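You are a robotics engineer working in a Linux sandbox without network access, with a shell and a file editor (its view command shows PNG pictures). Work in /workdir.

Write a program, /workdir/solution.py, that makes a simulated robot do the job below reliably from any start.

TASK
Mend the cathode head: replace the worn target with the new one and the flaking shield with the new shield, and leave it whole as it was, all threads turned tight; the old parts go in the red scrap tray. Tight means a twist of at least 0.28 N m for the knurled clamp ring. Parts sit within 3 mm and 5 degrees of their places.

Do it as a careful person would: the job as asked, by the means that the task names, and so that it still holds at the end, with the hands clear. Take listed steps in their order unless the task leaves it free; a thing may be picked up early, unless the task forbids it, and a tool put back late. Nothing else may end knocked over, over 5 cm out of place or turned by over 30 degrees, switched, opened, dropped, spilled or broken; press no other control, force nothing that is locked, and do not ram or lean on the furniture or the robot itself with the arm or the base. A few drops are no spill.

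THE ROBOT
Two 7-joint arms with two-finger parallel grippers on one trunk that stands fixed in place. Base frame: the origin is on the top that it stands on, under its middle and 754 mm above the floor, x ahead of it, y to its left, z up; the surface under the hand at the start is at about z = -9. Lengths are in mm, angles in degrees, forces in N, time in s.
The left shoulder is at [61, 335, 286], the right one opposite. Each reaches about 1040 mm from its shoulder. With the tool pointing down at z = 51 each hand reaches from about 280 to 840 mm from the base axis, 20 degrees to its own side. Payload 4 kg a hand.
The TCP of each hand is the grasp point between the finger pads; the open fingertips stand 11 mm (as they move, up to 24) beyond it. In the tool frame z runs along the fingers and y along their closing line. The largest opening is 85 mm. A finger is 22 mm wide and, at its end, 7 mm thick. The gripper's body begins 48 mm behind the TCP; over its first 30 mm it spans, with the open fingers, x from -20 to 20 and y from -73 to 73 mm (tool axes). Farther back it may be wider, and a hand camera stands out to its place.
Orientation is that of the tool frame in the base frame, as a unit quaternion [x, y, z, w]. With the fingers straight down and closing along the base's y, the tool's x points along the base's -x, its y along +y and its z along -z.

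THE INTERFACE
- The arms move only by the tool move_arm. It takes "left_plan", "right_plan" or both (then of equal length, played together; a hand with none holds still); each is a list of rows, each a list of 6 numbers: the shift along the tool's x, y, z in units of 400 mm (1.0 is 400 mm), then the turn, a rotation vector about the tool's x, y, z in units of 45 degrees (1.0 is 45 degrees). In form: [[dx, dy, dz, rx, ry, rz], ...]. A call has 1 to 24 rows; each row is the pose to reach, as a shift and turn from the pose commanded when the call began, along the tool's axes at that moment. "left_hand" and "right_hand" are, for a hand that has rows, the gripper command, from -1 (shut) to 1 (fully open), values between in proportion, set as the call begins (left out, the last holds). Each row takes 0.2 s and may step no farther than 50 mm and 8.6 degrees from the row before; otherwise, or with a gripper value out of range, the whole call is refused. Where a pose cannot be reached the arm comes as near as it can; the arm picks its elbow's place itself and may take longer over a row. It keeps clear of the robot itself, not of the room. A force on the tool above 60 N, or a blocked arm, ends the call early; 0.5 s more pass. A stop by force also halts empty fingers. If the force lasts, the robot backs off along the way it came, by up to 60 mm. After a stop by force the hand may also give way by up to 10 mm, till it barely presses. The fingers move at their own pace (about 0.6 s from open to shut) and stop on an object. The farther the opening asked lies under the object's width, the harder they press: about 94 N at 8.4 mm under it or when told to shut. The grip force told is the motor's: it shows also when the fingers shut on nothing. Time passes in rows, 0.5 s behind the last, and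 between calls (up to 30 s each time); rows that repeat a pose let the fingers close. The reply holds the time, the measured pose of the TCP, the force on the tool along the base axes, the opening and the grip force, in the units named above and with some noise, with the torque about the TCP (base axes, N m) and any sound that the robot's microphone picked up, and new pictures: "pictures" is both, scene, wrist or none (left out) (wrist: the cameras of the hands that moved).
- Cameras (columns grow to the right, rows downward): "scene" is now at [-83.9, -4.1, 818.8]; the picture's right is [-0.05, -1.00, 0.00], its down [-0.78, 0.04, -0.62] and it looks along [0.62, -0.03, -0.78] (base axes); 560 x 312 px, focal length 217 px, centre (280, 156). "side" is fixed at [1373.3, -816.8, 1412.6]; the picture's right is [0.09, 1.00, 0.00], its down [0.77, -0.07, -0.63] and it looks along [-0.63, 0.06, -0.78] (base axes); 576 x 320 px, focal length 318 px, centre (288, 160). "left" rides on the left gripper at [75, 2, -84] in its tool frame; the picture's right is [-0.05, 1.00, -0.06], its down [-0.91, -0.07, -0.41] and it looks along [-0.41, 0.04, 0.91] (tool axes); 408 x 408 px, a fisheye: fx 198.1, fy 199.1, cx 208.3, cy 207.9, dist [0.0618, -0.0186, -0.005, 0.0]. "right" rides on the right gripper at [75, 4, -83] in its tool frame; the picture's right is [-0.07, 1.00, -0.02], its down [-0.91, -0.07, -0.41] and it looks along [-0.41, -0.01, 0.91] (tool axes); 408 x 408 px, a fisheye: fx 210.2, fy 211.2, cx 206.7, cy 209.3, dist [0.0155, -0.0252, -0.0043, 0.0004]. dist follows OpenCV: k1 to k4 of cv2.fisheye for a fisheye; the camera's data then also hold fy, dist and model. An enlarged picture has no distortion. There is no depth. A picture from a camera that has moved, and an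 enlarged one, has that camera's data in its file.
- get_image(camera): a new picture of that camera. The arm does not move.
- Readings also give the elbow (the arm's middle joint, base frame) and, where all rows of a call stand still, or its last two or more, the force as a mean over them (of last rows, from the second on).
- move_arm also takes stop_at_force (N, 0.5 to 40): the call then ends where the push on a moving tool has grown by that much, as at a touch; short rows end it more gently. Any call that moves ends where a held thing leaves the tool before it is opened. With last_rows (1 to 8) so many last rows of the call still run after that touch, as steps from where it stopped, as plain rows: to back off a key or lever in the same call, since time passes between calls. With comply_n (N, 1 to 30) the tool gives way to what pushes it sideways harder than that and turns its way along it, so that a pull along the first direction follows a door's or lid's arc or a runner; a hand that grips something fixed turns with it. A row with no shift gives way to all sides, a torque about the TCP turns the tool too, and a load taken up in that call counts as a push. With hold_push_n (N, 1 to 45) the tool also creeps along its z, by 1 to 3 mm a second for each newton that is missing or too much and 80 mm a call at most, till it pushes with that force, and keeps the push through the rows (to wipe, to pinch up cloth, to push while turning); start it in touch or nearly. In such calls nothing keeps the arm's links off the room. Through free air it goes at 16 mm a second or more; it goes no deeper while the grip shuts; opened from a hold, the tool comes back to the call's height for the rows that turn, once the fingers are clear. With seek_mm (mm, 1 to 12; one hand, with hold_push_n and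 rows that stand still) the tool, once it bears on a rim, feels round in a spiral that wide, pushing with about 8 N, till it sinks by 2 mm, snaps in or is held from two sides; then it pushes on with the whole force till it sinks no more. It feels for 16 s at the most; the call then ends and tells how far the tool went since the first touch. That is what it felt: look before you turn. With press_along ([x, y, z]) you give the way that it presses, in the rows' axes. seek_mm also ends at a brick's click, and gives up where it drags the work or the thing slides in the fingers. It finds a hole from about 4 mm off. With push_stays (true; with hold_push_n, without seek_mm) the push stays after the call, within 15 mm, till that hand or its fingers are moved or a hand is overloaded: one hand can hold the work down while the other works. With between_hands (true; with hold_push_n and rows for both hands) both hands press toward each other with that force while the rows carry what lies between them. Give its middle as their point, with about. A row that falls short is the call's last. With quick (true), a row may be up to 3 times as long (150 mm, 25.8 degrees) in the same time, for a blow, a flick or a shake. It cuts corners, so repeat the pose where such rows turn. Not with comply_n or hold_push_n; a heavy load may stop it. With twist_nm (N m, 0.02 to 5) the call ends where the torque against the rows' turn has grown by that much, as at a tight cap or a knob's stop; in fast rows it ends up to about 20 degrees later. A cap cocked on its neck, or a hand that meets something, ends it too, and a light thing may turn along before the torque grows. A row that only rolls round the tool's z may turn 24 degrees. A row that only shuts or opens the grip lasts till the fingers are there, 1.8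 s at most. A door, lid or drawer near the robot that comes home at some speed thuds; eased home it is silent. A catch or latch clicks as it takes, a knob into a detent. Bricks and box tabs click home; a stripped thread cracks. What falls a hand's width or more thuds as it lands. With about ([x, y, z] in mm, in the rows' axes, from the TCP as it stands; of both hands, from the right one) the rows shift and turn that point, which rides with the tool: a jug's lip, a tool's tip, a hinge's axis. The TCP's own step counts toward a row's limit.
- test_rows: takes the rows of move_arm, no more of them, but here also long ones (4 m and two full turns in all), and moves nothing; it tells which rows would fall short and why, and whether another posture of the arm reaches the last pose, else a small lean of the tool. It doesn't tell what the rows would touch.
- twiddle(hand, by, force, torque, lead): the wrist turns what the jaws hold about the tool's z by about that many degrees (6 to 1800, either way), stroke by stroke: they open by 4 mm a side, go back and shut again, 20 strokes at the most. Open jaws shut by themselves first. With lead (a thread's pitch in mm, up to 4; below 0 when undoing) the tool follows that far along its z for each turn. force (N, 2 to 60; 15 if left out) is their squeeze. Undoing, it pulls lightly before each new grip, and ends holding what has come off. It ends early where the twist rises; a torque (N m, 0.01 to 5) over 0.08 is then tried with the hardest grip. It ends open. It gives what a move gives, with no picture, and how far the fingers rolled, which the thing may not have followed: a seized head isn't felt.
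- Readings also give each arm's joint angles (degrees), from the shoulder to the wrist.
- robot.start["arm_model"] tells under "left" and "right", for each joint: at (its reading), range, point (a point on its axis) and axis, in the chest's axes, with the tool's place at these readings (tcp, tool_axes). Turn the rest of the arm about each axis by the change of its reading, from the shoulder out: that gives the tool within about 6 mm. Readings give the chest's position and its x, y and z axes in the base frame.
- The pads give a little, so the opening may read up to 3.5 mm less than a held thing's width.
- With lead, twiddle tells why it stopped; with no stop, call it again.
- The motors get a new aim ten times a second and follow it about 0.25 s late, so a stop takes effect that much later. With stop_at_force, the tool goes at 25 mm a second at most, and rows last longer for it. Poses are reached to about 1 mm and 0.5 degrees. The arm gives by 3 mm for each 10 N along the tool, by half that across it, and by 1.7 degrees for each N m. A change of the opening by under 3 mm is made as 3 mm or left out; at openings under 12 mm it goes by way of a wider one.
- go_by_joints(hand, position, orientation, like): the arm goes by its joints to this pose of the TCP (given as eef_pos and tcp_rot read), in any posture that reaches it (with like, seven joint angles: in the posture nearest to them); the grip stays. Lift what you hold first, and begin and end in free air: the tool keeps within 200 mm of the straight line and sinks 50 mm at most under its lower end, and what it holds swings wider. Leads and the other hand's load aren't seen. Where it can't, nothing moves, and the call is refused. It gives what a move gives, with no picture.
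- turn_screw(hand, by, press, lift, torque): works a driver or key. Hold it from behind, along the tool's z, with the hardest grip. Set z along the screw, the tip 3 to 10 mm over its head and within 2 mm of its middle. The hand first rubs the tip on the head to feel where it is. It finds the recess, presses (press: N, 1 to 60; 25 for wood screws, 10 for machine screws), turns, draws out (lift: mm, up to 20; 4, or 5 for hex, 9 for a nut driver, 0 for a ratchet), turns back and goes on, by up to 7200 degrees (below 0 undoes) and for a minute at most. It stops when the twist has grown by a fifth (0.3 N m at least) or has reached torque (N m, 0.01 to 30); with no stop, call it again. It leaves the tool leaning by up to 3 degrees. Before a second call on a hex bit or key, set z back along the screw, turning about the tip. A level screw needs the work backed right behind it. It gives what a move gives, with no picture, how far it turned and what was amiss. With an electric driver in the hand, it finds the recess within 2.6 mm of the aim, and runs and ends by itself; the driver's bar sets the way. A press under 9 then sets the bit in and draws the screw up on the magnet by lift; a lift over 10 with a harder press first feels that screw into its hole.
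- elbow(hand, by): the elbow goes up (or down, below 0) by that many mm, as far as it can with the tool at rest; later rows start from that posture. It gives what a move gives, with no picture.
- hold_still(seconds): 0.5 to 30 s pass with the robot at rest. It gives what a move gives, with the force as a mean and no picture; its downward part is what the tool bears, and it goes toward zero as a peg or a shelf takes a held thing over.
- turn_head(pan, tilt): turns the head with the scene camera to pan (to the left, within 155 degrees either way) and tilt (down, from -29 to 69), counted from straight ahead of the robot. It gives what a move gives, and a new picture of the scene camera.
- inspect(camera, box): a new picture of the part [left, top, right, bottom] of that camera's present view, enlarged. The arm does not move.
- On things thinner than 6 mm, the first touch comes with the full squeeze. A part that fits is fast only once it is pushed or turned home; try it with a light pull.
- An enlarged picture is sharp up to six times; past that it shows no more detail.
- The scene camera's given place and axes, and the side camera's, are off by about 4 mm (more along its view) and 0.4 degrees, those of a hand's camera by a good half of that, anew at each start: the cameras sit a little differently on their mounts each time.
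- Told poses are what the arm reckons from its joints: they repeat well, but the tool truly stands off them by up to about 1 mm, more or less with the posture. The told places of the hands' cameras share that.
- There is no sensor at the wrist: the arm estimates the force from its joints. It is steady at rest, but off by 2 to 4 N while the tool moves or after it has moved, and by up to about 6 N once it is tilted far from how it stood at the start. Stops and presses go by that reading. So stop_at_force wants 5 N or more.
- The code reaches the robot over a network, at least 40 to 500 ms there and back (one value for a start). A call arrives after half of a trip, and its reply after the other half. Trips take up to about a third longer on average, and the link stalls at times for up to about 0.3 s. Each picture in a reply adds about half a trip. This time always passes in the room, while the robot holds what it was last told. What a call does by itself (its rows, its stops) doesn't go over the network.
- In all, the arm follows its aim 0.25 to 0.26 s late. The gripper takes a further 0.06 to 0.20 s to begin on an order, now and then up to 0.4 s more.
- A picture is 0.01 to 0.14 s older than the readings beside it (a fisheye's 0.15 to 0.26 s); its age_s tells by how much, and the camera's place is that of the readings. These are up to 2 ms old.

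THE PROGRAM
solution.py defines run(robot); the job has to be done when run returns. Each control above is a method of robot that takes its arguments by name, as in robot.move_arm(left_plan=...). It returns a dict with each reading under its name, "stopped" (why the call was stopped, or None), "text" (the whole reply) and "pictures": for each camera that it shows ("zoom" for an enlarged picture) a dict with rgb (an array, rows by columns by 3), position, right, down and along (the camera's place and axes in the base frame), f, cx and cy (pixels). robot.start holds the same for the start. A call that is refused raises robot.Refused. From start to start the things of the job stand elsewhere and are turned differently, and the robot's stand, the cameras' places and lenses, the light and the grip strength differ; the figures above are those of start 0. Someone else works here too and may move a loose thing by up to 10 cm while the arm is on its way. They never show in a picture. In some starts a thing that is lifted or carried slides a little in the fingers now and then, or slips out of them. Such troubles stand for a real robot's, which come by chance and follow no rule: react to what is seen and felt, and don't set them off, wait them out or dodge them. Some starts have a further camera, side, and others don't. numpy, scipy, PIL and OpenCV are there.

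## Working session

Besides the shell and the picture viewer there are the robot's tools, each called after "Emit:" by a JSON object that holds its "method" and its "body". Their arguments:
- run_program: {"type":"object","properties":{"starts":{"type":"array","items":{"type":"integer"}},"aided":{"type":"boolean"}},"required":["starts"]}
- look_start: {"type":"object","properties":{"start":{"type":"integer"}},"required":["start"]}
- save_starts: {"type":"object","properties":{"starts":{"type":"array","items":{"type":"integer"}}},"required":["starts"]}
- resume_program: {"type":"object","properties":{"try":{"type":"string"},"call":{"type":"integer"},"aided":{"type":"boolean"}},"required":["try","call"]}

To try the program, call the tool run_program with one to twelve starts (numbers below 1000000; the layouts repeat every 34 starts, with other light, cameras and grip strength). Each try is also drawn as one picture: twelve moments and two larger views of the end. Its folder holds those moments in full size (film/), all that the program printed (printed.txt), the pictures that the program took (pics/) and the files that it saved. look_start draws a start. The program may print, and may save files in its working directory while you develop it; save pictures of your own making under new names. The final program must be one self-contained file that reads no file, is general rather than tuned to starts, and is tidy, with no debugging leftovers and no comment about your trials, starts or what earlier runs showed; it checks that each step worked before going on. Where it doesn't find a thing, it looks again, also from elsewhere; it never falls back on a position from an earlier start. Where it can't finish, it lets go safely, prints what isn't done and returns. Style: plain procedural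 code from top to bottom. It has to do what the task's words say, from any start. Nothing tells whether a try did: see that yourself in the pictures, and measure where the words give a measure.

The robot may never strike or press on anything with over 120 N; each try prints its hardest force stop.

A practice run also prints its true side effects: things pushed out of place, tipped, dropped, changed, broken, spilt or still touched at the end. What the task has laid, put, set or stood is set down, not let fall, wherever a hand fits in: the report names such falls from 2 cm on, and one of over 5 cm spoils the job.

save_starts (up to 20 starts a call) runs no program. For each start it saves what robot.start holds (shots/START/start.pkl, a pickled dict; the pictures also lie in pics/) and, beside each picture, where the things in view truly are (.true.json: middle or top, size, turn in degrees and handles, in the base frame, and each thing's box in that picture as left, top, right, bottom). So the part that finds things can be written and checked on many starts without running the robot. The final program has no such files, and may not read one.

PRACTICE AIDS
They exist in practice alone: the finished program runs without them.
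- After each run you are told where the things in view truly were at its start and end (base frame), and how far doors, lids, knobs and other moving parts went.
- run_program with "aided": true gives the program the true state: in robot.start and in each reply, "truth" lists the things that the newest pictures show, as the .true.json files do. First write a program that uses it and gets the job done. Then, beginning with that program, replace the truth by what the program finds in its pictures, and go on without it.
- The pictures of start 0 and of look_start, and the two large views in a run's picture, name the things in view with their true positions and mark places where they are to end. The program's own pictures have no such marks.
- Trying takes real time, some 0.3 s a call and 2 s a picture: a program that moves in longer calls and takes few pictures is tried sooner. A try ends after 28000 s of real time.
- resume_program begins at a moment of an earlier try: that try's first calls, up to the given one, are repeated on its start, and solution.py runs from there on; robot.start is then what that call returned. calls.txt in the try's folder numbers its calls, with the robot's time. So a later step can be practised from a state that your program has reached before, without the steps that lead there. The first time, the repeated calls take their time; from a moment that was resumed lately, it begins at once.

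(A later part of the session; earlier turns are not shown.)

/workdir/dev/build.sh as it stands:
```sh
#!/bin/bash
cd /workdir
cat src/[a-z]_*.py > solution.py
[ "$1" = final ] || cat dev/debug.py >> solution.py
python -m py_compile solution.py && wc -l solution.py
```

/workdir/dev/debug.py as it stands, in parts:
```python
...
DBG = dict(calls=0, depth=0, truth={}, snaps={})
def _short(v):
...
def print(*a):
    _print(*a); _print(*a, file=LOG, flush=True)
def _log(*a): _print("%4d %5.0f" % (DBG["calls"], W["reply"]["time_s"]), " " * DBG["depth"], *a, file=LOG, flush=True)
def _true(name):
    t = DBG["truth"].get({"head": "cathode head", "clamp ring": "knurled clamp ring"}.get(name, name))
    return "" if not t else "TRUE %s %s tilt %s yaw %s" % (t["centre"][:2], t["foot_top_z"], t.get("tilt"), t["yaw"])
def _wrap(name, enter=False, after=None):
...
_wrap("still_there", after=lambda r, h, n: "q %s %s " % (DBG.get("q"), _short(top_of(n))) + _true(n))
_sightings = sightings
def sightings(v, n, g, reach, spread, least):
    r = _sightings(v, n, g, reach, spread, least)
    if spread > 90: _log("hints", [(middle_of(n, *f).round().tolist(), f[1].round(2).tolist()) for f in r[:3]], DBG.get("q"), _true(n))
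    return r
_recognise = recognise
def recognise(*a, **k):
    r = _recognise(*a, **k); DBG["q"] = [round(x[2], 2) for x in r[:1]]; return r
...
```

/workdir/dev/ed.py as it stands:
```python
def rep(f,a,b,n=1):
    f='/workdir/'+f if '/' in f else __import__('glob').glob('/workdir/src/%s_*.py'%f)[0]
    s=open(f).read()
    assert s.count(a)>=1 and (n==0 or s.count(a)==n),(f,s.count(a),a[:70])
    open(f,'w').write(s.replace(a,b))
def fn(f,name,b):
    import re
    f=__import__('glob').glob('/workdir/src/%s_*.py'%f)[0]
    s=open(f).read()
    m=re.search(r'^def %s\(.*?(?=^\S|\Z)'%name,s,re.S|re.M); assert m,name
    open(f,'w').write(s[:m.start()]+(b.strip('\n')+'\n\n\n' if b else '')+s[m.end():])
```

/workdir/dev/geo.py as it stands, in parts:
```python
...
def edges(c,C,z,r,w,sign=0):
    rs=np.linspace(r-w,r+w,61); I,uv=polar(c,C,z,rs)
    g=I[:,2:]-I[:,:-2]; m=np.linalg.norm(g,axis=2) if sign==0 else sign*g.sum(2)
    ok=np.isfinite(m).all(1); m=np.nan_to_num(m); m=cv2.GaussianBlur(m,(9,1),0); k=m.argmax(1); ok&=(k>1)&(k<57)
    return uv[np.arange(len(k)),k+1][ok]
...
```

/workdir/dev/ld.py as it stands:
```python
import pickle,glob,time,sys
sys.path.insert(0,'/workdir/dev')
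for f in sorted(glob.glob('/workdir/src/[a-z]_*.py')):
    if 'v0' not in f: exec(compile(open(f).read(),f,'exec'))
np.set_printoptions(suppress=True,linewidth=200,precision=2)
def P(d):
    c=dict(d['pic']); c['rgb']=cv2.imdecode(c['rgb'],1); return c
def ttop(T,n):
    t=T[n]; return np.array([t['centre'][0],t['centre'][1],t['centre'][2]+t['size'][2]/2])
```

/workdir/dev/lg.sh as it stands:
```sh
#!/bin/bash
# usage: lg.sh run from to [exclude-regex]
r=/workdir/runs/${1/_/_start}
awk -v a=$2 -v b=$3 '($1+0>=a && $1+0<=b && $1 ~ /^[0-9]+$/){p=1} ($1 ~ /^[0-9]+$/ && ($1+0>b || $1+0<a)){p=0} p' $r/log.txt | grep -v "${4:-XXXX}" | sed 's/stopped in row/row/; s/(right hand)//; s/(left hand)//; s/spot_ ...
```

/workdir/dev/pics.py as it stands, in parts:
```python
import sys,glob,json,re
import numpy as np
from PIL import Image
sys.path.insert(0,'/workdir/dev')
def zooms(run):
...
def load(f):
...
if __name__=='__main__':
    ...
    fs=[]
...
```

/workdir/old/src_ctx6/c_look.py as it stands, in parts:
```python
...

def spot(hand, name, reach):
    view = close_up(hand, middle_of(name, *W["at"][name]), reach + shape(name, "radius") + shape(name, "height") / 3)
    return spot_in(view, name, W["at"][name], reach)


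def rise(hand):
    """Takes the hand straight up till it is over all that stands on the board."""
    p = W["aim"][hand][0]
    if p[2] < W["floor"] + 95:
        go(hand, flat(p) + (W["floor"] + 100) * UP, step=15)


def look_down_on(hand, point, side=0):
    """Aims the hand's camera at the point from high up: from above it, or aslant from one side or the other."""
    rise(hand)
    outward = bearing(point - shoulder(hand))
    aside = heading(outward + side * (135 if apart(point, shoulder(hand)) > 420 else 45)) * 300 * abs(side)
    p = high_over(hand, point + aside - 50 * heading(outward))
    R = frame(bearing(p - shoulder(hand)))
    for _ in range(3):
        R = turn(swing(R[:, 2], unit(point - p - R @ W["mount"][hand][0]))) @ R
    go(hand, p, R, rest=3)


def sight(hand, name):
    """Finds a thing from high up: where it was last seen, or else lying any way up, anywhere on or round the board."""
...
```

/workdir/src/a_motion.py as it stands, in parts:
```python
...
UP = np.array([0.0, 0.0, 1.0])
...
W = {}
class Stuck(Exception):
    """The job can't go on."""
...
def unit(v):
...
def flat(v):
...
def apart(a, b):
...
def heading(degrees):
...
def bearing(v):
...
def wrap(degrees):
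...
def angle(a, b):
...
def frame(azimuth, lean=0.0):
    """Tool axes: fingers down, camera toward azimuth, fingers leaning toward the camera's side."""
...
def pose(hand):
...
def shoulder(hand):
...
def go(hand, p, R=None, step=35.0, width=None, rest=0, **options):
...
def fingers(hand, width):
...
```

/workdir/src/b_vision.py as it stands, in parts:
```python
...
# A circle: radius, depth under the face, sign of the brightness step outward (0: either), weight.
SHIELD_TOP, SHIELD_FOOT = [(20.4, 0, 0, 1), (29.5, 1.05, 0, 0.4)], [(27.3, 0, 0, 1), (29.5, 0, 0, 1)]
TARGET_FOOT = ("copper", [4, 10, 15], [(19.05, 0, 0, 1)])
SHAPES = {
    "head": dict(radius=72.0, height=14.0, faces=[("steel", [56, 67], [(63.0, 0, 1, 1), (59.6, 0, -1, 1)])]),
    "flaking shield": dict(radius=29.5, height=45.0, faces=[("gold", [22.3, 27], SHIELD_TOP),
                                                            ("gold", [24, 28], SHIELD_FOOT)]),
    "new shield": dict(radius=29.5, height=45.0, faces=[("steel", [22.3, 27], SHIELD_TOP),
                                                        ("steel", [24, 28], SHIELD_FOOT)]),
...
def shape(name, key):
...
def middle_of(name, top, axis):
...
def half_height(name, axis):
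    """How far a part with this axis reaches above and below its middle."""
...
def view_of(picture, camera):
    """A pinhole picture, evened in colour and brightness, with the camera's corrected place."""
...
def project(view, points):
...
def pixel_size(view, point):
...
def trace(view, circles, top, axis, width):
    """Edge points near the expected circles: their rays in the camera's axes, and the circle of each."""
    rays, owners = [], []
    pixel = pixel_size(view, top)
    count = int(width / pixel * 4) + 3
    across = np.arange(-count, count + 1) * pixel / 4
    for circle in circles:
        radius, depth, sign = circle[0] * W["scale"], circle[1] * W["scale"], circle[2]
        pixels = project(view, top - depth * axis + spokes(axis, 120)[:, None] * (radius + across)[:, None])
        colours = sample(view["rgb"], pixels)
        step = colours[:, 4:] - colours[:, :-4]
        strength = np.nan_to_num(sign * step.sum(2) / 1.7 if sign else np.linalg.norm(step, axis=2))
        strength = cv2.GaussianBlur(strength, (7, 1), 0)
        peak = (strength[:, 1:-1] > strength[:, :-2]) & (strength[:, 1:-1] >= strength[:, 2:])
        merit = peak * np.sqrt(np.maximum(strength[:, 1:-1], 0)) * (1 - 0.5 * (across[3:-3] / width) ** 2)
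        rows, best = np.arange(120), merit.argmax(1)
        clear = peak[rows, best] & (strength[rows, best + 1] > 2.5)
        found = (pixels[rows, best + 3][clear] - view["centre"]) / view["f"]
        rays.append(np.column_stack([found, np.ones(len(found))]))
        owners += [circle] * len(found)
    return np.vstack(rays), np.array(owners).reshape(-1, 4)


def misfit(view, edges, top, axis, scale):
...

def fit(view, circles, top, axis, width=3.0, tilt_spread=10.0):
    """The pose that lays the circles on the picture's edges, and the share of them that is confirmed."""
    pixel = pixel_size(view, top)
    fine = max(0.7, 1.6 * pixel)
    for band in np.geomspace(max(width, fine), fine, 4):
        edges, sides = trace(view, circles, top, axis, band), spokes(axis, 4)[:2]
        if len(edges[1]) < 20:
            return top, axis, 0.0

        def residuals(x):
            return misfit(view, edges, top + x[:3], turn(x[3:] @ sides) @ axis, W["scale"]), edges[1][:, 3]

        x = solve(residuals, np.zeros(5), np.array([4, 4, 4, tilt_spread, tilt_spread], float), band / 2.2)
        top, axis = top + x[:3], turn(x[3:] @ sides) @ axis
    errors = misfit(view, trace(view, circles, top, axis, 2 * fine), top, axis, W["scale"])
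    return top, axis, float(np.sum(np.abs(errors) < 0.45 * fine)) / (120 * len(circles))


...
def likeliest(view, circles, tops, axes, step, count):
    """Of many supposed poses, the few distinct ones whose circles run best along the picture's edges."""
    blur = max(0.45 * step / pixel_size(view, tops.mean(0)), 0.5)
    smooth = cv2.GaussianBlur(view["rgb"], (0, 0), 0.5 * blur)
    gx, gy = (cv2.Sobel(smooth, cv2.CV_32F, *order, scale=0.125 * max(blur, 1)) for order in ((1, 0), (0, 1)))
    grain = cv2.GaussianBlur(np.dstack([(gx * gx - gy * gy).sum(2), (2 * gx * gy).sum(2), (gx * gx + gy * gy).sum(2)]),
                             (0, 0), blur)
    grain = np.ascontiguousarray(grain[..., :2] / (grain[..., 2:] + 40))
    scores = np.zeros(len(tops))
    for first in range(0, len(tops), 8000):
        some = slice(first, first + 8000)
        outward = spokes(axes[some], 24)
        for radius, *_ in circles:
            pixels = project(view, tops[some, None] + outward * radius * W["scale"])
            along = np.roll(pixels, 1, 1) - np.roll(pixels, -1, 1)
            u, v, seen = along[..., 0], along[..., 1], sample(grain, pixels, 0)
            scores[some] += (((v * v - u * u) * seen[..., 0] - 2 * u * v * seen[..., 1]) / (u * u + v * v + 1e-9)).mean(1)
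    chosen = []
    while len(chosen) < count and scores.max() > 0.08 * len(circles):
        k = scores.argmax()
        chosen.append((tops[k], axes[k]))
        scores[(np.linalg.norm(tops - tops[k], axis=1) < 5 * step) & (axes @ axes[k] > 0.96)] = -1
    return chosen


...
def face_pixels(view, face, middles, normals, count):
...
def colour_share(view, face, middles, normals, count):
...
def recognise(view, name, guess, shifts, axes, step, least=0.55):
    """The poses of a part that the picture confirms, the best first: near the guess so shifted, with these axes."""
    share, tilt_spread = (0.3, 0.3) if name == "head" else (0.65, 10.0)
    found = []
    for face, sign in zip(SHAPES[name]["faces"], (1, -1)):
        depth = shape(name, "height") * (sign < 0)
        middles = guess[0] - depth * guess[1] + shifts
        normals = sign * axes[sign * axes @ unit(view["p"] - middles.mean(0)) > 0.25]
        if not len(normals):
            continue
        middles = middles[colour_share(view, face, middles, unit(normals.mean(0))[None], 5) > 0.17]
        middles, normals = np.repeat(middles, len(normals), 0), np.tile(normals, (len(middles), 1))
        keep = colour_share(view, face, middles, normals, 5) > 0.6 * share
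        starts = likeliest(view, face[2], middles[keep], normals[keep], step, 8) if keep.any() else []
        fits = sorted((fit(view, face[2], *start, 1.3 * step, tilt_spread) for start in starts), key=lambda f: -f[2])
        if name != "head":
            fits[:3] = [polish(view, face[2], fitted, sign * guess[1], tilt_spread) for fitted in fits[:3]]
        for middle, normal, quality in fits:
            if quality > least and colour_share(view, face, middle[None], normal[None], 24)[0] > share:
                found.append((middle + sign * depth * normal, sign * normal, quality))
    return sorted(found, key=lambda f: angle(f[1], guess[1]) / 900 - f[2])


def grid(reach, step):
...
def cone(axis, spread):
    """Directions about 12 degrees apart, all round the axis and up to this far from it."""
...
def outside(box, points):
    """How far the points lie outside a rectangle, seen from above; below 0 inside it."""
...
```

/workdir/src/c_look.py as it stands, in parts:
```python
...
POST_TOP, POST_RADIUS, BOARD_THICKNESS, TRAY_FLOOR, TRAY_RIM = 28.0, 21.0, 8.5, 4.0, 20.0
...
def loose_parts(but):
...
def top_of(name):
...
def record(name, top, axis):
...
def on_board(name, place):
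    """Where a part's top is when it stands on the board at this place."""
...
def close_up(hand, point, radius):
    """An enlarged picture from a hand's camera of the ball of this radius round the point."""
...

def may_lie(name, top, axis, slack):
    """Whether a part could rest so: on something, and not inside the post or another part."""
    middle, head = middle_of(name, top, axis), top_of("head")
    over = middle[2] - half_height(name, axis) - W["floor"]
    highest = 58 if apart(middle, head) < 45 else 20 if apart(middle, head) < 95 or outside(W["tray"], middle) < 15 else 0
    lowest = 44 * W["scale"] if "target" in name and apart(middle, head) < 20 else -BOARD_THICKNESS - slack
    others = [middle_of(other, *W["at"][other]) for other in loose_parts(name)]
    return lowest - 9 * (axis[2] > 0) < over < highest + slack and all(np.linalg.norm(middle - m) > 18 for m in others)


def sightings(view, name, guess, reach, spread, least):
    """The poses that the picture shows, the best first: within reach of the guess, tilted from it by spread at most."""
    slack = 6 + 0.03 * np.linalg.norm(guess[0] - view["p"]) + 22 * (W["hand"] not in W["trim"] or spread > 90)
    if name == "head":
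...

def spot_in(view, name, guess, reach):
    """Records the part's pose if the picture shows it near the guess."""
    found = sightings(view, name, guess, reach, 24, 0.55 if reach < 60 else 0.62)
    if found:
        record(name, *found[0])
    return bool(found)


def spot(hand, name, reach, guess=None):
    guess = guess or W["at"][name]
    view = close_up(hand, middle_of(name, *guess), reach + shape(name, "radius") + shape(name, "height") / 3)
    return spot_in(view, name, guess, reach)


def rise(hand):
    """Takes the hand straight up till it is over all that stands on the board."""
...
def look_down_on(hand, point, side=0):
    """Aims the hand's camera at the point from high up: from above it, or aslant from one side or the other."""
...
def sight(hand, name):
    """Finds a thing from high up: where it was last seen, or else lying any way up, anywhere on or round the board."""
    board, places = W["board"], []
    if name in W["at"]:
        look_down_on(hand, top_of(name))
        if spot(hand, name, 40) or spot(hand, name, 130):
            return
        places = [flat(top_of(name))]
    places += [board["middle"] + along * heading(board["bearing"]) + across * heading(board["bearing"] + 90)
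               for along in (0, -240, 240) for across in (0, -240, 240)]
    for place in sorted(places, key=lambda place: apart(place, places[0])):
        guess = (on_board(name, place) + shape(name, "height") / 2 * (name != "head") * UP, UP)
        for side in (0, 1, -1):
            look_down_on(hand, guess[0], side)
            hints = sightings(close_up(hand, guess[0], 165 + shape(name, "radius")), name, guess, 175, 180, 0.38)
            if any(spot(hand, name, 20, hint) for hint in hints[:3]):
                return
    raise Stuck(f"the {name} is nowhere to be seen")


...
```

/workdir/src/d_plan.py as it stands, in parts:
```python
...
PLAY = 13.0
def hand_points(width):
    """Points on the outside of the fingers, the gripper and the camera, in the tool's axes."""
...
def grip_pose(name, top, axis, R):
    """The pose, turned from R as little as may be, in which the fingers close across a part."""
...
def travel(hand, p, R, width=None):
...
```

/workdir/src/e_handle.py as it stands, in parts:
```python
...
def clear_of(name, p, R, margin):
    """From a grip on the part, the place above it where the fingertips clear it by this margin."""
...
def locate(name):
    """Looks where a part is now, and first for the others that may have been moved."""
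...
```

```bash
cd /workdir && cat > /tmp/e6.py <<'E'
import sys; sys.path.insert(0,'/workdir/dev')
from ed import *
rep('b','[(27.3, 0, 0, 1), (29.5, 0, 0, 1)]','[(27.3, 0, 0, 1), (29.5, 44.0, 0, 1)]')
rep('b','''        for radius, *_ in circles:
            pixels = project(view, tops[some, None] + outward * radius * W["scale"])''','''        for radius, depth, *_ in circles:
            pixels = project(view, tops[some, None] + (outward * radius - axes[some, None] * depth) * W["scale"])''')
rep('b','''        depth = shape(name, "height") * (sign < 0)
        middles = guess[0] - depth * guess[1] + shifts
        normals = sign * axes[sign * axes @ unit(view["p"] - middles.mean(0)) > 0.25]
        if not len(normals):
            continue
        middles = middles[colour_share(view, face, middles, unit(normals.mean(0))[None], 5) > 0.17]
        middles, normals = np.repeat(middles, len(normals), 0), np.tile(normals, (len(middles), 1))
''','''        middles, half = middle_of(name, *guess) + shifts, shape(name, "height") / 2
        normals = sign * axes[sign * axes @ unit(view["p"] - middles.mean(0)) > 0.25]
        if not len(normals):
            continue
        usual = unit(normals.mean(0))
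        middles = middles[colour_share(view, face, middles + half * usual, usual[None], 5) > 0.17]
        middles, normals = (middles[:, None] + half * normals).reshape(-1, 3), np.tile(normals, (len(middles), 1))
''')
rep('b','found.append((middle + sign * depth * normal, sign * normal, quality))','found.append((middle + (sign - 1) * half * normal, sign * normal, quality))')
rep('c','''guess = (on_board(name, place) + shape(name, "height") / 2 * (name != "head") * UP, UP)''','''guess = (on_board(name, place) + 7 * UP, UP)''')
E
python /tmp/e6.py && cat > dev/t6.py <<'E'
exec(open('/workdir/dev/ld.py').read())
from pics import zooms,load
run='/workdir/runs/021_start29'
S=pickle.load(open(run+'/snaps.pkl','rb')); W.update(S[279]); Z=zooms(run); W['unseen']=set()
mid=np.array([559,-194,W['floor']+29.5*W['scale']])
name='new shield'
for c in [c for c in Z if 283<c<346]:
    v=view_of(load(Z[c]),'right')
    px=project(v,mid); inside=(30<px[0]<v['rgb'].shape[1]-30 and 30<px[1]<v['rgb'].shape[0]-30)
    t=time.time()
    centre=v['p']+v['R'][:,2]*(W['floor']+50-v['p'][2])/v['R'][2,2]
    f=recognise(v,name,(on_board(name,centre)+7*UP,UP),grid(175,3.0),cone(UP,180),3.0,0.38)
    f=[x for x in f if may_lie(name,x[0],x[1],20)]
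    print(c,'IN %.2f'%(unit(v['p']-mid)@[0.83,0.55,0]) if inside else '',[(middle_of(name,a,b).round().tolist(),b.round(2).tolist(),round(q,2)) for a,b,q in f[:2]],'%.1f'%(time.time()-t))
E
python dev/t6.py
```

```text
284 IN 0.04 [([413.0, -227.0, 46.0], [0.32, 0.95, 0.04], 0.45), ([424.0, -236.0, 28.0], [0.32, 0.94, 0.09], 0.42)] 8.4
286 IN -0.32 [] 4.1
288 IN -0.58 [] 3.2
290 IN 0.05 [([390.0, -227.0, 21.0], [0.32, 0.94, -0.07], 0.52), ([408.0, -227.0, 32.0], [0.3, 0.95, -0.08], 0.48)] 6.9
292 IN -0.36 [] 3.8
294 IN -0.36 [] 3.9
296 IN 0.33 [([528.0, -327.0, 31.0], [-0.06, -0.86, 0.51], 0.38)] 6.1
298 IN 0.03 [] 3.3
300 IN -0.31 [] 2.0
302  [] 9.7
304  [([88.0, -337.0, 29.0], [-0.74, -0.22, -0.64], 0.4)] 10.0
306 IN -0.09 [] 10.3
308 IN -0.00 [] 9.5
310  [] 5.9
312 IN -0.62 [([555.0, -198.0, 34.0], [0.81, 0.58, -0.04], 0.62), ([554.0, -206.0, 41.0], [-0.54, 0.3, -0.79], 0.61)] 2.3
314 IN 0.31 [] 6.8
316  [] 1.3
318  [] 4.3
320  [] 4.7
322  [] 4.5
324  [([611.0, 95.0, 27.0], [0.49, 0.83, -0.28], 0.39)] 3.9
326  [] 2.8
328  [] 2.9
330  [([758.0, -68.0, 35.0], [0.26, 0.52, 0.82], 0.38)] 2.1
332  [] 5.1
334  [] 4.6
336  [] 2.5
338  [([773.0, 71.0, 34.0], [0.1, 0.56, 0.83], 0.43), ([796.0, 51.0, 27.0], [0.26, 0.46, -0.85], 0.4)] 2.5
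340  [([792.0, 54.0, 33.0], [0.6, 0.03, -0.8], 0.44), ([789.0, 55.0, 30.0], [0.2, 0.09, -0.98], 0.41)] 2.0
342  [] 2.0
```

```bash
cd /workdir && python dev/resume.py 028_start42 -1; cat > dev/x_flip.py <<'E'
def flip(hand, name, lean0, lean1, roll):
    locate(name)
    az = bearing(top_of(name) - shoulder(hand)) + roll
    width = 2 * shape(name, "radius")
    p, R = grip_pose(name, top_of(name), UP, frame(az, lean0))
    travel(hand, clear_of(name, p, R, 22), R, width + PLAY)
    go(hand, p, R, step=4, stop_at_force=8)
    fingers(hand, width - 8)
    p, R = pose(hand)
    W["held"] = (name, R.T @ (top_of(name) - p), R.T @ UP)
    place = top_of(name)
    go(hand, p + 70 * UP, step=10)
    R = frame(az, lean1)
    go(hand, p + 90 * UP, R)
    p = flat(place) + (W["floor"] + half_height(name, R @ W["held"][2]) + 2) * UP - R @ middle_of(name, *W["held"][1:])
    low = (p + hand_points(width) @ R.T)[:, 2].min()
    go(hand, p + max(W["floor"] + 3 - low, 0) * UP, R, step=4, stop_at_force=6)
    fingers(hand, width + PLAY)
    W["held"] = None
    go(hand, p + 90 * UP, step=10)
    _log("FLIPPED", name)
_begin2 = begin
def begin(robot):
    _begin2(robot)
    DBG["depth"] += 1
    for a in FLIPS: flip(W["hand"], *a)
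    DBG["depth"] -= 1
    DBG["snaps"][DBG["calls"]] = None
def tighten_ring(): raise Stuck("end of test")
E
(cat dev/x_flip.py; echo 'FLIPS=[("new target",-33,72,80),("clamp ring",-30,60,-80)]') > /tmp/x.py
```

```text
{0: 1, 11: 2, 26: 3, 50: 4, 109: 5, 136: 6, 155: 7, 179: 8, 226: 9, 247: 10, 257: 11, 261: 12}
```

```bash
cd /workdir && python dev/resume.py 028_start42 136 /tmp/x.py
```

```text
1424 solution.py
```

Emit:
{"method": "resume_program", "body": {"try": "028_start42", "call": 136, "aided": true}}

```text
start 42: the program ran to its end; ended at 850 s after 363 calls; force stops 0; side effects: none; picture: runs/030_start42/film.png
truly, at the start (base frame, mm): cathode head middle [712.0, 74.0, 22.0], turned -8.0 degrees; new target middle [662.0, -48.0, 6.0], turned -128.0 degrees; knurled clamp ring middle [712.0, 74.0, 46.0], turned -8.0 degrees; new shield middle [482.0, -78.0, 24.0], turned 153.0 degrees; worn target middle [712.0, 74.0, 48.0], turned -8.0 degrees; flaking shield middle [712.0, 74.0, 39.0], turned -8.0 degrees; scrap tray top [899.0, -11.0, 4.0], turned -180.0 degrees; blue lab t-shirt middle [184.0, -39.0, 35.0], its own corners (two of the hem, then the upper outer ends) [[278.0, -29.0, -5.0], [174.0, -58.0, -7.0], [263.0, 91.0, 3.0], [254.0, -97.0, -7.0]], the middle of its top edge [73.0, -8.0, -4.0], 12% lying open; sputter leaflet middle [710.0, 300.0, 126.0], turned 0.0 degrees
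truly, at the end (base frame, mm): cathode head middle [712.0, 74.0, 22.0], turned -8.0 degrees; new target middle [712.0, 74.0, 48.0], turned -31.0 degrees; knurled clamp ring middle [712.0, 74.0, 49.0], turned -113.0 degrees; new shield middle [482.0, -78.0, 24.0], turned 153.0 degrees; worn target middle [850.0, 4.0, 10.0], turned -24.0 degrees; flaking shield middle [936.0, -22.0, 28.0], turned -10.0 degrees; scrap tray top [899.0, -11.0, 4.0], turned -180.0 degrees
Trying again: the new target could not be made out from close by
Trying again: the new target could not be made out from close by
Trying again: the new target could not be made out from close by
Stopped because end of test. Not done: tightening the clamp ring; putting the new shield on; pressing the new shield home; a last look at the flaking shield; a last look at the worn target
```

```bash
cd /workdir && W=210 dev/lg.sh 030_42 136 520 "> sight\|plan_grip\|> fetch\|still_there\| move {\|> set_down\|> release" | sed 's/yaw.*//' | awk 'NR<48 {print}'; echo ...; W=210 dev/lg.sh 030_42 136 520 "> sight\|plan_grip\|> fetch\|still_there\| move {\|> set_down\|> release" | sed 's/yaw.*//' | tail -42
```

```text
 138 266 new target [664.86 -46.06 14.32] 40 -> True [662.11 -47.81 10.6 ] tilt 0.3 q [1.0] TRUE [662.0, -48.0] [0.0, 11.0] tilt 0 
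 147 290 FLIPPED new target
 149 295 clamp ring [560.07 25.51 22.47] 40 -> True [559.59 25.07 19.45] tilt 0.9 q [1.0] TRUE [561.0, 25.0] [0.0, 23.0] tilt 0 
 157 316 FLIPPED clamp ring
 157 316 > mount new target 1.00
 159 320 new target [662.11 -47.81 10.6 ] 40 -> False TRUE [672.0, -52.0] [-2.0, 43.0] tilt 90 
 160 320 new target [662.11 -47.81 10.6 ] 130 -> False TRUE [672.0, -52.0] [-2.0, 43.0] tilt 90 
 162 322 hints [([673.0, -51.0, 13.0], [0.55, 0.6, -0.58]), ([668.0, -57.0, 13.0], [-0.45, -0.71, -0.55])] [0.48] TRUE [672.0, -52.0] [-2.0, 43.0] tilt 90 
 163 322 new target [676.65 -47.12 9.62] 20 -> False TRUE [672.0, -52.0] [-2.0, 43.0] tilt 90 
 164 322 new target [665.82 -61.21 9.43] 20 -> False TRUE [672.0, -52.0] [-2.0, 43.0] tilt 90 
 166 326 hints [] [0.62] TRUE [672.0, -52.0] [-2.0, 43.0] tilt 90 
 168 330 hints [([664.0, -56.0, 25.0], [-0.25, 0.43, 0.87]), ([660.0, -58.0, 30.0], [-0.25, 0.45, 0.86]), ([668.0, -50.0, 26.0], [-0.66, -0.71, 0.23])] [0.74] TRUE [672.0, -52.0] [-2.0, 43.0] tilt 90 
 169 330 new target [662.54 -53.93 30.34] 20 -> True [668.6 -55.88 18.61] tilt 41.7 q [0.78] TRUE [672.0, -52.0] [-2.0, 43.0] tilt 90 
 169 330 > move_part new target board
 171 338 new target [668.6 -55.88 18.61] 16 -> False TRUE [672.0, -52.0] [-2.0, 43.0] tilt 90 
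 174 342 new target [668.6 -55.88 18.61] 40 -> False TRUE [672.0, -52.0] [-2.0, 43.0] tilt 90 
 175 342 new target [668.6 -55.88 18.61] 130 -> False TRUE [672.0, -52.0] [-2.0, 43.0] tilt 90 
 177 344 hints [] [0.47] TRUE [672.0, -52.0] [-2.0, 43.0] tilt 90 
 179 347 hints [] [0.52] TRUE [672.0, -52.0] [-2.0, 43.0] tilt 90 
 181 352 hints [([662.0, -57.0, 27.0], [-0.3, 0.45, 0.84]), ([664.0, -57.0, 25.0], [-0.31, 0.44, 0.84]), ([669.0, -50.0, 25.0], [-0.65, -0.72, 0.25])] [0.7] TRUE [672.0, -52.0] [-2.0, 43.0] tilt 90 
 182 352 new target [660.41 -54.7 31.78] 20 -> True [668.85 -56.09 18.03] tilt 40.6 q [0.81] TRUE [672.0, -52.0] [-2.0, 43.0] tilt 90 
 184 358 new target [668.85 -56.09 18.03] 16 -> False TRUE [672.0, -52.0] [-2.0, 43.0] tilt 90 
 187 362 new target [668.85 -56.09 18.03] 40 -> False TRUE [672.0, -52.0] [-2.0, 43.0] tilt 90 
 188 362 new target [668.85 -56.09 18.03] 130 -> False TRUE [672.0, -52.0] [-2.0, 43.0] tilt 90 
 190 364 hints [([668.0, -56.0, 17.0], [-0.49, -0.72, -0.5])] [0.5] TRUE [672.0, -52.0] [-2.0, 43.0] tilt 90 
 191 364 new target [665.58 -60.6 14.15] 20 -> False TRUE [672.0, -52.0] [-2.0, 43.0] tilt 90 
 193 368 hints [] [0.47] TRUE [672.0, -52.0] [-2.0, 43.0] tilt 90 
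 195 372 hints [([666.0, -56.0, 23.0], [-0.24, 0.41, 0.88]), ([662.0, -57.0, 27.0], [-0.29, 0.47, 0.83]), ([666.0, -51.0, 28.0], [-0.66, -0.72, 0.23])] [0.72] TRUE [672.0, -52.0] [-2.0, 43.0] tilt 90 
 196 372 new target [664.52 -53.93 27.74] 20 -> True [668.48 -56.08 18.45] tilt 40.6 q [0.78] TRUE [672.0, -52.0] [-2.0, 43.0] tilt 90 
 198 379 new target [668.48 -56.08 18.45] 16 -> False TRUE [672.0, -52.0] [-2.0, 43.0] tilt 90 
 201 383 new target [668.48 -56.08 18.45] 40 -> False TRUE [672.0, -52.0] [-2.0, 43.0] tilt 90 
 202 383 new target [668.48 -56.08 18.45] 130 -> False TRUE [672.0, -52.0] [-2.0, 43.0] tilt 90 
 204 385 hints [] [0.5] TRUE [672.0, -52.0] [-2.0, 43.0] tilt 90 
 206 388 hints [] [0.54] TRUE [672.0, -52.0] [-2.0, 43.0] tilt 90 
 208 393 hints [([660.0, -58.0, 30.0], [-0.24, 0.43, 0.87]), ([662.0, -58.0, 28.0], [-0.24, 0.42, 0.87]), ([664.0, -52.0, 31.0], [-0.65, -0.73, 0.23])] [0.78] TRUE [672.0, -52.0] [-2.0, 43.0] tilt 90 
 209 393 new target [659.05 -55.68 34.68] 20 -> True [668.58 -55.88 18.66] tilt 40.5 q [0.76] TRUE [672.0, -52.0] [-2.0, 43.0] tilt 90 
 211 399 new target [668.58 -55.88 18.66] 16 -> False TRUE [672.0, -52.0] [-2.0, 43.0] tilt 90 
 214 403 new target [668.58 -55.88 18.66] 40 -> False TRUE [672.0, -52.0] [-2.0, 43.0] tilt 90 
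 215 403 new target [668.58 -55.88 18.66] 130 -> False TRUE [672.0, -52.0] [-2.0, 43.0] tilt 90 
 217 405 hints [([670.0, -55.0, 12.0], [-0.42, -0.78, -0.46]), ([674.0, -49.0, 13.0], [0.58, 0.61, -0.54])] [0.52] TRUE [672.0, -52.0] [-2.0, 43.0] tilt 90 
 218 405 new target [667.71 -59.78 9.18] 20 -> False TRUE [672.0, -52.0] [-2.0, 43.0] tilt 90 
 219 405 new target [677.46 -45.73 10.16] 20 -> False TRUE [672.0, -52.0] [-2.0, 43.0] tilt 90 
 221 409 hints [] [0.6] TRUE [672.0, -52.0] [-2.0, 43.0] tilt 90 
 223 414 hints [([667.0, -56.0, 21.0], [-0.2, 0.39, 0.9]), ([670.0, -50.0, 24.0], [-0.67, -0.7, 0.23]), ([670.0, -55.0, 17.0], [-0.36, 0.35, 0.86])] [0.75] TRUE [672.0, -52.0] [-2.0, 43.0] tilt 90 
 224 414 new target [665.58 -53.44 25.98] 20 -> True [669.31 -56.04 17.67] tilt 40.7 q [0.72] TRUE [672.0, -52.0] [-2.0, 43.0] tilt 90 
 226 420 new target [669.31 -56.04 17.67] 16 -> False TRUE [672.0, -52.0] [-2.0, 43.0] tilt 90 
 229 424 new target [669.31 -56.04 17.67] 40 -> False TRUE [672.0, -52.0] [-2.0, 43.0] tilt 90 
...
 402 674 new target [668.76 -55.71 18.07] 130 -> False TRUE [672.0, -52.0] [-2.0, 43.0] tilt 90 
 404 676 hints [([670.0, -55.0, 10.0], [-0.46, -0.77, -0.45])] [0.51] TRUE [672.0, -52.0] [-2.0, 43.0] tilt 90 
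 405 676 new target [667.2 -59.99 7.87] 20 -> False TRUE [672.0, -52.0] [-2.0, 43.0] tilt 90 
 407 679 hints [] [0.56] TRUE [672.0, -52.0] [-2.0, 43.0] tilt 90 
 409 684 hints [([661.0, -58.0, 29.0], [-0.23, 0.42, 0.88]), ([675.0, -50.0, 14.0], [-0.54, -0.84, -0.02]), ([664.0, -51.0, 31.0], [-0.66, -0.72, 0.23])] [0.75] TRUE [672.0, -52.0] [-2.0, 43.0] tilt 90 
 410 684 new target [659.56 -55.41 34.06] 20 -> True [668.67 -55.82 18.09] tilt 40.6 q [0.77] TRUE [672.0, -52.0] [-2.0, 43.0] tilt 90 
 410 684 > move_part new target board
 412 691 new target [668.67 -55.82 18.09] 16 -> False TRUE [672.0, -52.0] [-2.0, 43.0] tilt 90 
 415 695 new target [668.67 -55.82 18.09] 40 -> False TRUE [672.0, -52.0] [-2.0, 43.0] tilt 90 
 416 695 new target [668.67 -55.82 18.09] 130 -> False TRUE [672.0, -52.0] [-2.0, 43.0] tilt 90 
 418 697 hints [([675.0, -50.0, 10.0], [0.59, 0.6, -0.54]), ([669.0, -57.0, 11.0], [-0.44, -0.72, -0.54])] [0.49] TRUE [672.0, -52.0] [-2.0, 43.0] tilt 90 
 419 697 new target [678.56 -46.03 6.97] 20 -> False TRUE [672.0, -52.0] [-2.0, 43.0] tilt 90 
 420 697 new target [666.55 -61.2 7.84] 20 -> False TRUE [672.0, -52.0] [-2.0, 43.0] tilt 90 
 422 701 hints [] [0.55] TRUE [672.0, -52.0] [-2.0, 43.0] tilt 90 
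 424 706 hints [([662.0, -58.0, 29.0], [-0.25, 0.43, 0.87]), ([668.0, -50.0, 27.0], [-0.64, -0.73, 0.25]), ([668.0, -50.0, 27.0], [-0.65, -0.72, 0.24])] [0.7] TRUE [672.0, -52.0] [-2.0, 43.0] tilt 90 
 425 706 new target [660.39 -55.1 33.62] 20 -> False TRUE [672.0, -52.0] [-2.0, 43.0] tilt 90 
 426 706 new target [663.8 -54.46 28.87] 20 -> True [668.64 -56.39 18.47] tilt 90.8 q [0.82] TRUE [672.0, -52.0] [-2.0, 43.0] tilt 90 
 428 712 new target [668.64 -56.39 18.47] 16 -> True [667.99 -56.87 19.14] tilt 90.2 q [0.98] TRUE [672.0, -52.0] [-2.0, 43.0] tilt 90 
 433 719 measure_hold left -> True (new target,[-5.82 -0.09 16.89],[0.86 0.01 -0.51]) q [0.93] w 40.0
 444 750 measure_hold left -> True (new target,[-5.39 0.06 16.64],[0.85 0. -0.52]) q [0.93] w 40.0
 450 763 clamp ring [559.59 25.07 19.45] 40 -> False TRUE [528.0, 113.0] [0.0, 23.0] tilt 0 
 451 763 clamp ring [559.59 25.07 19.45] 130 -> True [527.58 113.65 18.97] tilt 0.6 q [1.0] TRUE [528.0, 113.0] [0.0, 23.0] tilt 0 
 453 765 new target [464.31 73.17 15.06] 40 -> True [462.06 74.09 10.48] tilt 8.7 q [1.0] TRUE [463.0, 75.0] [0.0, 11.0] tilt 0 
 460 794 new target [462.06 74.09 10.48] 16 -> True [462.34 74.21 11.33] tilt 0.2 q [1.0] TRUE [463.0, 75.0] [0.0, 11.0] tilt 0 
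 462 796 new target [462.34 74.21 11.33] 16 -> True [462.33 74.36 10.88] tilt 0.2 q [1.0] TRUE [463.0, 75.0] [0.0, 11.0] tilt 0 
 467 802 measure_hold left -> True (new target,[-0.53 0.13 14.84],[0.01 -0. -1. ]) q [0.93] w 40.3
 472 808 measure_hold left -> True (new target,[0. -0.31 15.18],[0.02 -0.01 -1. ]) q [0.89] w 40.3
 473 808 head [711.22 73.86 14.24] 12 -> True [711.72 73.9 14.45] tilt 0.1 q [0.8] TRUE [712.0, 74.0] [0.0, 45.0] tilt 0 
 476 812 lower_onto_head left new target [0. 0. 0.] -> -0.57 
 479 815 head [711.72 73.9 14.45] 14 -> True [711.23 73.77 14.1 ] tilt 0.1 q [0.89] TRUE [712.0, 74.0] [0.0, 45.0] tilt 0 
 479 815 seat_error left new target -> (-0.24,0.39,0.46) 
 479 815 > mount clamp ring 5.00
 481 819 clamp ring [527.58 113.65 18.97] 40 -> True [527.74 112.26 19.15] tilt 3.2 q [1.0] TRUE [528.0, 113.0] [0.0, 23.0] tilt 0 
 483 824 clamp ring [527.74 112.26 19.15] 16 -> True [528.23 112.72 22.76] tilt 0.4 q [1.0] TRUE [528.0, 113.0] [0.0, 23.0] tilt 0 
 488 830 measure_hold left -> True (clamp ring,[0.22 -0.12 3.24],[0.01 -0.01 -1. ]) q [0.91] w 53.6
 490 835 measure_hold left -> True (clamp ring,[0.29 -0.28 3.3 ],[0.01 -0.01 -1. ]) q [0.9] w 53.6
 491 835 head [711.23 73.77 14.1 ] 12 -> True [711.23 73.93 14.31] tilt 0.1 q [0.7] TRUE [712.0, 74.0] [0.0, 45.0] tilt 0 
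 494 842 lower_onto_head left clamp ring [0. 0. 0.] -> 2.83 
 497 845 head [711.23 73.93 14.31] 14 -> True [711.17 73.67 14. ] tilt 0.1 q [0.99] TRUE [712.0, 74.0] [0.0, 45.0] tilt 0 
 497 845 seat_error left clamp ring -> (3.61,0.24,0.45) 
Stopped because end of test. Not done: tightening the clamp ring; putting the new shield on; pressing the new shield home; a last look at the flaking shield; a last look at the worn target
 499 850 END cpu 65
```

```bash
cd /workdir && cat > dev/t7.py <<'E'
exec(open('/workdir/dev/ld.py').read())
from pics import zooms,load
run='/workdir/runs/021_start29'
S=pickle.load(open(run+'/snaps.pkl','rb')); W.update(S[279]); Z=zooms(run); W['unseen']=set()
mid=np.array([559,-194,W['floor']+29.5*W['scale']]); ax=heading(33)
name='new shield'; h=shape(name,'height')/2
for c in (286,288,292,296,300,312,314):
    v=view_of(load(Z[c]),'right')
    s=1 if unit(v['p']-mid)@ax>0 else -1
    face=SHAPES[name]['faces'][s<0]
    f=fit(v,face[2],mid+s*h*ax,s*ax,4.0)
    print(c,s,'fit',(f[0]-h*f[1]).round(),(s*f[1]).round(2),round(f[2],2),'colour',colour_share(v,face,f[0][None],f[1][None],24), np.median(face_pixels(v,face,f[0][None],f[1][None],24)[0],0))
    f=recognise(v,name,(on_board(name,mid)+7*UP,UP),grid(24,3.0),cone(UP,180),3.0,0.38)
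    print('   ',[(middle_of(name,a,b).round().tolist(),b.round(2).tolist(),round(q,2)) for a,b,q in f[:3]])
E
python dev/t7.py
```

```text
286 -1 fit [ 554. -191.   35.] [ 0.83  0.56 -0.01] 0.44 colour [0.88] [63.26 66.73 69.22]
    [([555.0, -192.0, 34.0], [0.84, 0.54, -0.02], 0.56), ([570.0, -205.0, 26.0], [-0.81, -0.58, 0.08], 0.45)]
288 -1 fit [ 563. -184.   21.] [ 0.83  0.55 -0.01] 0.63 colour [0.92] [64.12 66.31 72.87]
    [([558.0, -193.0, 31.0], [0.82, 0.58, -0.04], 0.64), ([562.0, -189.0, 24.0], [0.66, 0.69, -0.3], 0.49), ([559.0, -190.0, 28.0], [0.7, 0.72, 0.05], 0.44)]
292 -1 fit [ 562. -196.   28.] [0.83 0.55 0.01] 0.41 colour [0.92] [57.77 62.02 67.34]
    [([555.0, -192.0, 33.0], [0.84, 0.54, -0.02], 0.52), ([558.0, -193.0, 28.0], [-0.88, -0.47, -0.02], 0.47), ([576.0, -203.0, 20.0], [0.0, 0.37, -0.93], 0.39)]
296 1 fit [ 558. -195.   30.] [ 0.82  0.57 -0.  ] 0.36 colour [0.27] [47.23 61.02 73.  ]
    [([554.0, -198.0, 31.0], [-0.51, 0.2, -0.83], 0.5), ([563.0, -194.0, 53.0], [-0.37, -0.14, -0.92], 0.42)]
300 -1 fit [ 559. -188.   24.] [0.84 0.54 0.01] 0.36 colour [0.85] [57.04 61.65 69.59]
    []
312 -1 fit [ 563. -178.   19.] [0.83 0.56 0.01] 0.6 colour [0.85] [59.03 62.06 67.67]
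    [([555.0, -197.0, 33.0], [0.81, 0.58, -0.04], 0.61), ([557.0, -199.0, 35.0], [-0.45, 0.33, -0.83], 0.55), ([566.0, -197.0, 30.0], [0.06, -0.32, 0.94], 0.39)]
314 1 fit [ 558. -193.   35.] [0.82 0.57 0.02] 0.35 colour [0.31] [41.   54.6  66.65]
    [([549.0, -181.0, 35.0], [0.04, 0.15, 0.99], 0.41)]
```

```bash
cd /workdir && cat > /tmp/e7.py <<'E'
import sys; sys.path.insert(0,'/workdir/dev')
from ed import *
rep('b','''def fit(view''','''def confirmed(view, circles, top, axis):
    """The share of the circles that runs along the picture's edges."""
    fine = max(0.7, 1.6 * pixel_size(view, top))
    errors = misfit(view, trace(view, circles, top, axis, 2 * fine), top, axis, W["scale"])
    return float(np.sum(np.abs(errors) < 0.45 * fine)) / (120 * len(circles))


def fit(view''')
rep('b','''    pixel = pixel_size(view, top)
    fine = max(0.7, 1.6 * pixel)
''','''    fine = max(0.7, 1.6 * pixel_size(view, top))
''')
rep('b','''    errors = misfit(view, trace(view, circles, top, axis, 2 * fine), top, axis, W["scale"])
    return top, axis, float(np.sum(np.abs(errors) < 0.45 * fine)) / (120 * len(circles))
''','''    return top, axis, confirmed(view, circles, top, axis)
''')
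fn('c','may_lie','''
def may_lie(name, top, axis, slack):
    """Whether a part could rest so: on something, askew only where it is propped, and not inside the post or a part."""
    middle = middle_of(name, top, axis)
    from_head, by_tray = apart(middle, top_of("head")), outside(W["tray"], middle) < 25
    over = middle[2] - half_height(name, axis) - W["floor"]
    highest = 58 if from_head < 45 else 20 if from_head < 100 or by_tray else 0
    lowest = 44 * W["scale"] if "target" in name and from_head < 20 else -BOARD_THICKNESS - slack
    nearest = min([np.linalg.norm(middle - middle_of(other, *W["at"][other])) for other in loose_parts(name)] + [99])
    propped = from_head < 100 or by_tray or nearest < 55 or outside(W["board"], middle) > -25
    askew = abs(wrap(4 * angle(axis, UP))) / 4 > 18
    return lowest - 9 * (axis[2] > 0) < over < highest + slack and nearest > 18 and (propped or not askew)
''')
fn('c','sightings','')
fn('c','spot_in','''
def spot_in(view, name, guess, reach):
    """Records the part's pose if the picture shows it within reach of the guess."""
    slack = 6 + 0.03 * np.linalg.norm(guess[0] - view["p"]) + 22 * (W["hand"] not in W["trim"])
    if name == "head":
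        found = [f for f in recognise(view, name, guess, grid(reach, 3.0), UP[None], 3.0, 0.3)
                 if -slack < f[0][2] - on_board(name, f[0])[2] < slack + 12]
    else:
        step, least = (2.5, 0.55) if reach < 60 else (3.0, 0.62)
        found = [f for f in recognise(view, name, guess, grid(reach, step), cone(guess[1], 24), step, least)
                 if may_lie(name, f[0], f[1], slack)]
    if found:
        record(name, *found[0][:2])
    return bool(found)
''')
fn('c','spot','''
def spot(hand, name, reach):
    view = close_up(hand, middle_of(name, *W["at"][name]), reach + shape(name, "radius") + shape(name, "height") / 3)
    return spot_in(view, name, W["at"][name], reach)


def spot_tumbled(hand, view, name, place):
    """Looks closely wherever a wide picture hints at the part, lying any way up. Its far rim tells which way it leans."""
    def poses_near(view, top, reach, least):
        found = recognise(view, name, (top, UP), grid(reach, 3.0), cone(UP, 180), 3.0, least)
        return [f for f in found if may_lie(name, f[0], f[1], 25)]

    rims = [(SHAPES[name]["radius"], depth, 0, 1) for depth in (0, SHAPES[name]["height"])]
    hints = [f for shift in grid(140, 70.0) for f in poses_near(view, place + shift + 7 * UP, 50, 0.42)[:1]]
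    for top, axis, _ in sorted(hints, key=lambda f: -f[2])[:3]:
        closer, found = close_up(hand, middle_of(name, top, axis), shape(name, "radius") + 30), []
        for top, axis, quality in poses_near(closer, top + (UP - axis) * shape(name, "height") / 2, 18, 0.6):
            sign = np.sign(axis @ (closer["p"] - top))
            face = top - (sign < 0) * shape(name, "height") * axis
            found.append((quality + confirmed(closer, rims, face, sign * axis), top, axis))
        if found:
            record(name, *max(found, key=lambda f: f[0])[1:])
            return True
    return False
''')
rep('c','''        guess = (on_board(name, place) + 7 * UP, UP)
        for side in (0, 1, -1):
            look_down_on(hand, guess[0], side)
            hints = sightings(close_up(hand, guess[0], 165 + shape(name, "radius")), name, guess, 175, 180, 0.38)
            if any(spot(hand, name, 20, hint) for hint in hints[:3]):
                return
''','''        top = on_board(name, place)
        for side in (0, 1, -1):
            look_down_on(hand, top, side)
            view = close_up(hand, top, 165 + shape(name, "radius"))
            if spot_in(view, name, (top, UP), 175) and spot(hand, name, 20):
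                return
            if name != "head" and spot_tumbled(hand, view, name, top):
                return
''')
s=open('/workdir/dev/debug.py').read()
a=s.index('_sightings = sightings'); b=s.index('_recognise = recognise')
open('/workdir/dev/debug.py','w').write(s[:a]+'''_wrap("spot_tumbled", after=lambda r, h, v, n, p: (_short(middle_of(n, *W["at"][n])) + _short(W["at"][n][1]) + " q %s " % DBG.get("q") if r else "") + _true(n))\n'''+s[b:])
E
python /tmp/e7.py && python dev/resume.py 021_start29 279
```

```text
1445 solution.py
```

Emit:
{"method": "resume_program", "body": {"try": "021_start29", "call": 279, "aided": true}}

```text
start 29: the program ran to its end; ended at 1039 s after 99 calls; force stops 0; side effects: none; picture: runs/031_start29/film.png
truly, at the start (base frame, mm): cathode head middle [726.0, -120.0, 23.0], turned -6.0 degrees; new target middle [471.0, -220.0, 6.0], turned -28.0 degrees; knurled clamp ring middle [726.0, -120.0, 46.0], turned -6.0 degrees; new shield middle [493.0, -137.0, 24.0], turned 40.0 degrees; worn target middle [726.0, -120.0, 49.0], turned -6.0 degrees; flaking shield middle [726.0, -120.0, 40.0], turned -6.0 degrees; scrap tray top [889.0, -234.0, 4.0], turned 54.0 degrees; sputter leaflet middle [779.0, 115.0, 130.0], turned -15.0 degrees; sputter head kit board middle [696.0, -142.0, -4.0], turned -14.0 degrees; blue lab t-shirt middle [190.0, -76.0, 36.0], its own corners (two of the hem, then the upper outer ends) [[283.0, -90.0, -4.0], [176.0, -92.0, -6.0], [299.0, 30.0, 4.0], [243.0, -150.0, -7.0]], the middle of its top edge [91.0, -18.0, -3.0], 12% lying open
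truly, at the end (base frame, mm): cathode head middle [727.0, -120.0, 23.0], turned -6.0 degrees; new target middle [728.0, -120.0, 49.0], turned -45.0 degrees; knurled clamp ring middle [727.0, -120.0, 46.0], turned 150.0 degrees; new shield middle [559.0, -194.0, 32.0], turned 123.0 degrees; worn target middle [845.0, -256.0, 10.0], turned -18.0 degrees; flaking shield middle [916.0, -218.0, 29.0], turned -16.0 degrees; scrap tray top [889.0, -235.0, 4.0], turned 55.0 degrees
Stopped because the new shield is nowhere to be seen. Not done: putting the new shield on; pressing the new shield home; a last look at the flaking shield; a last look at the worn target
```

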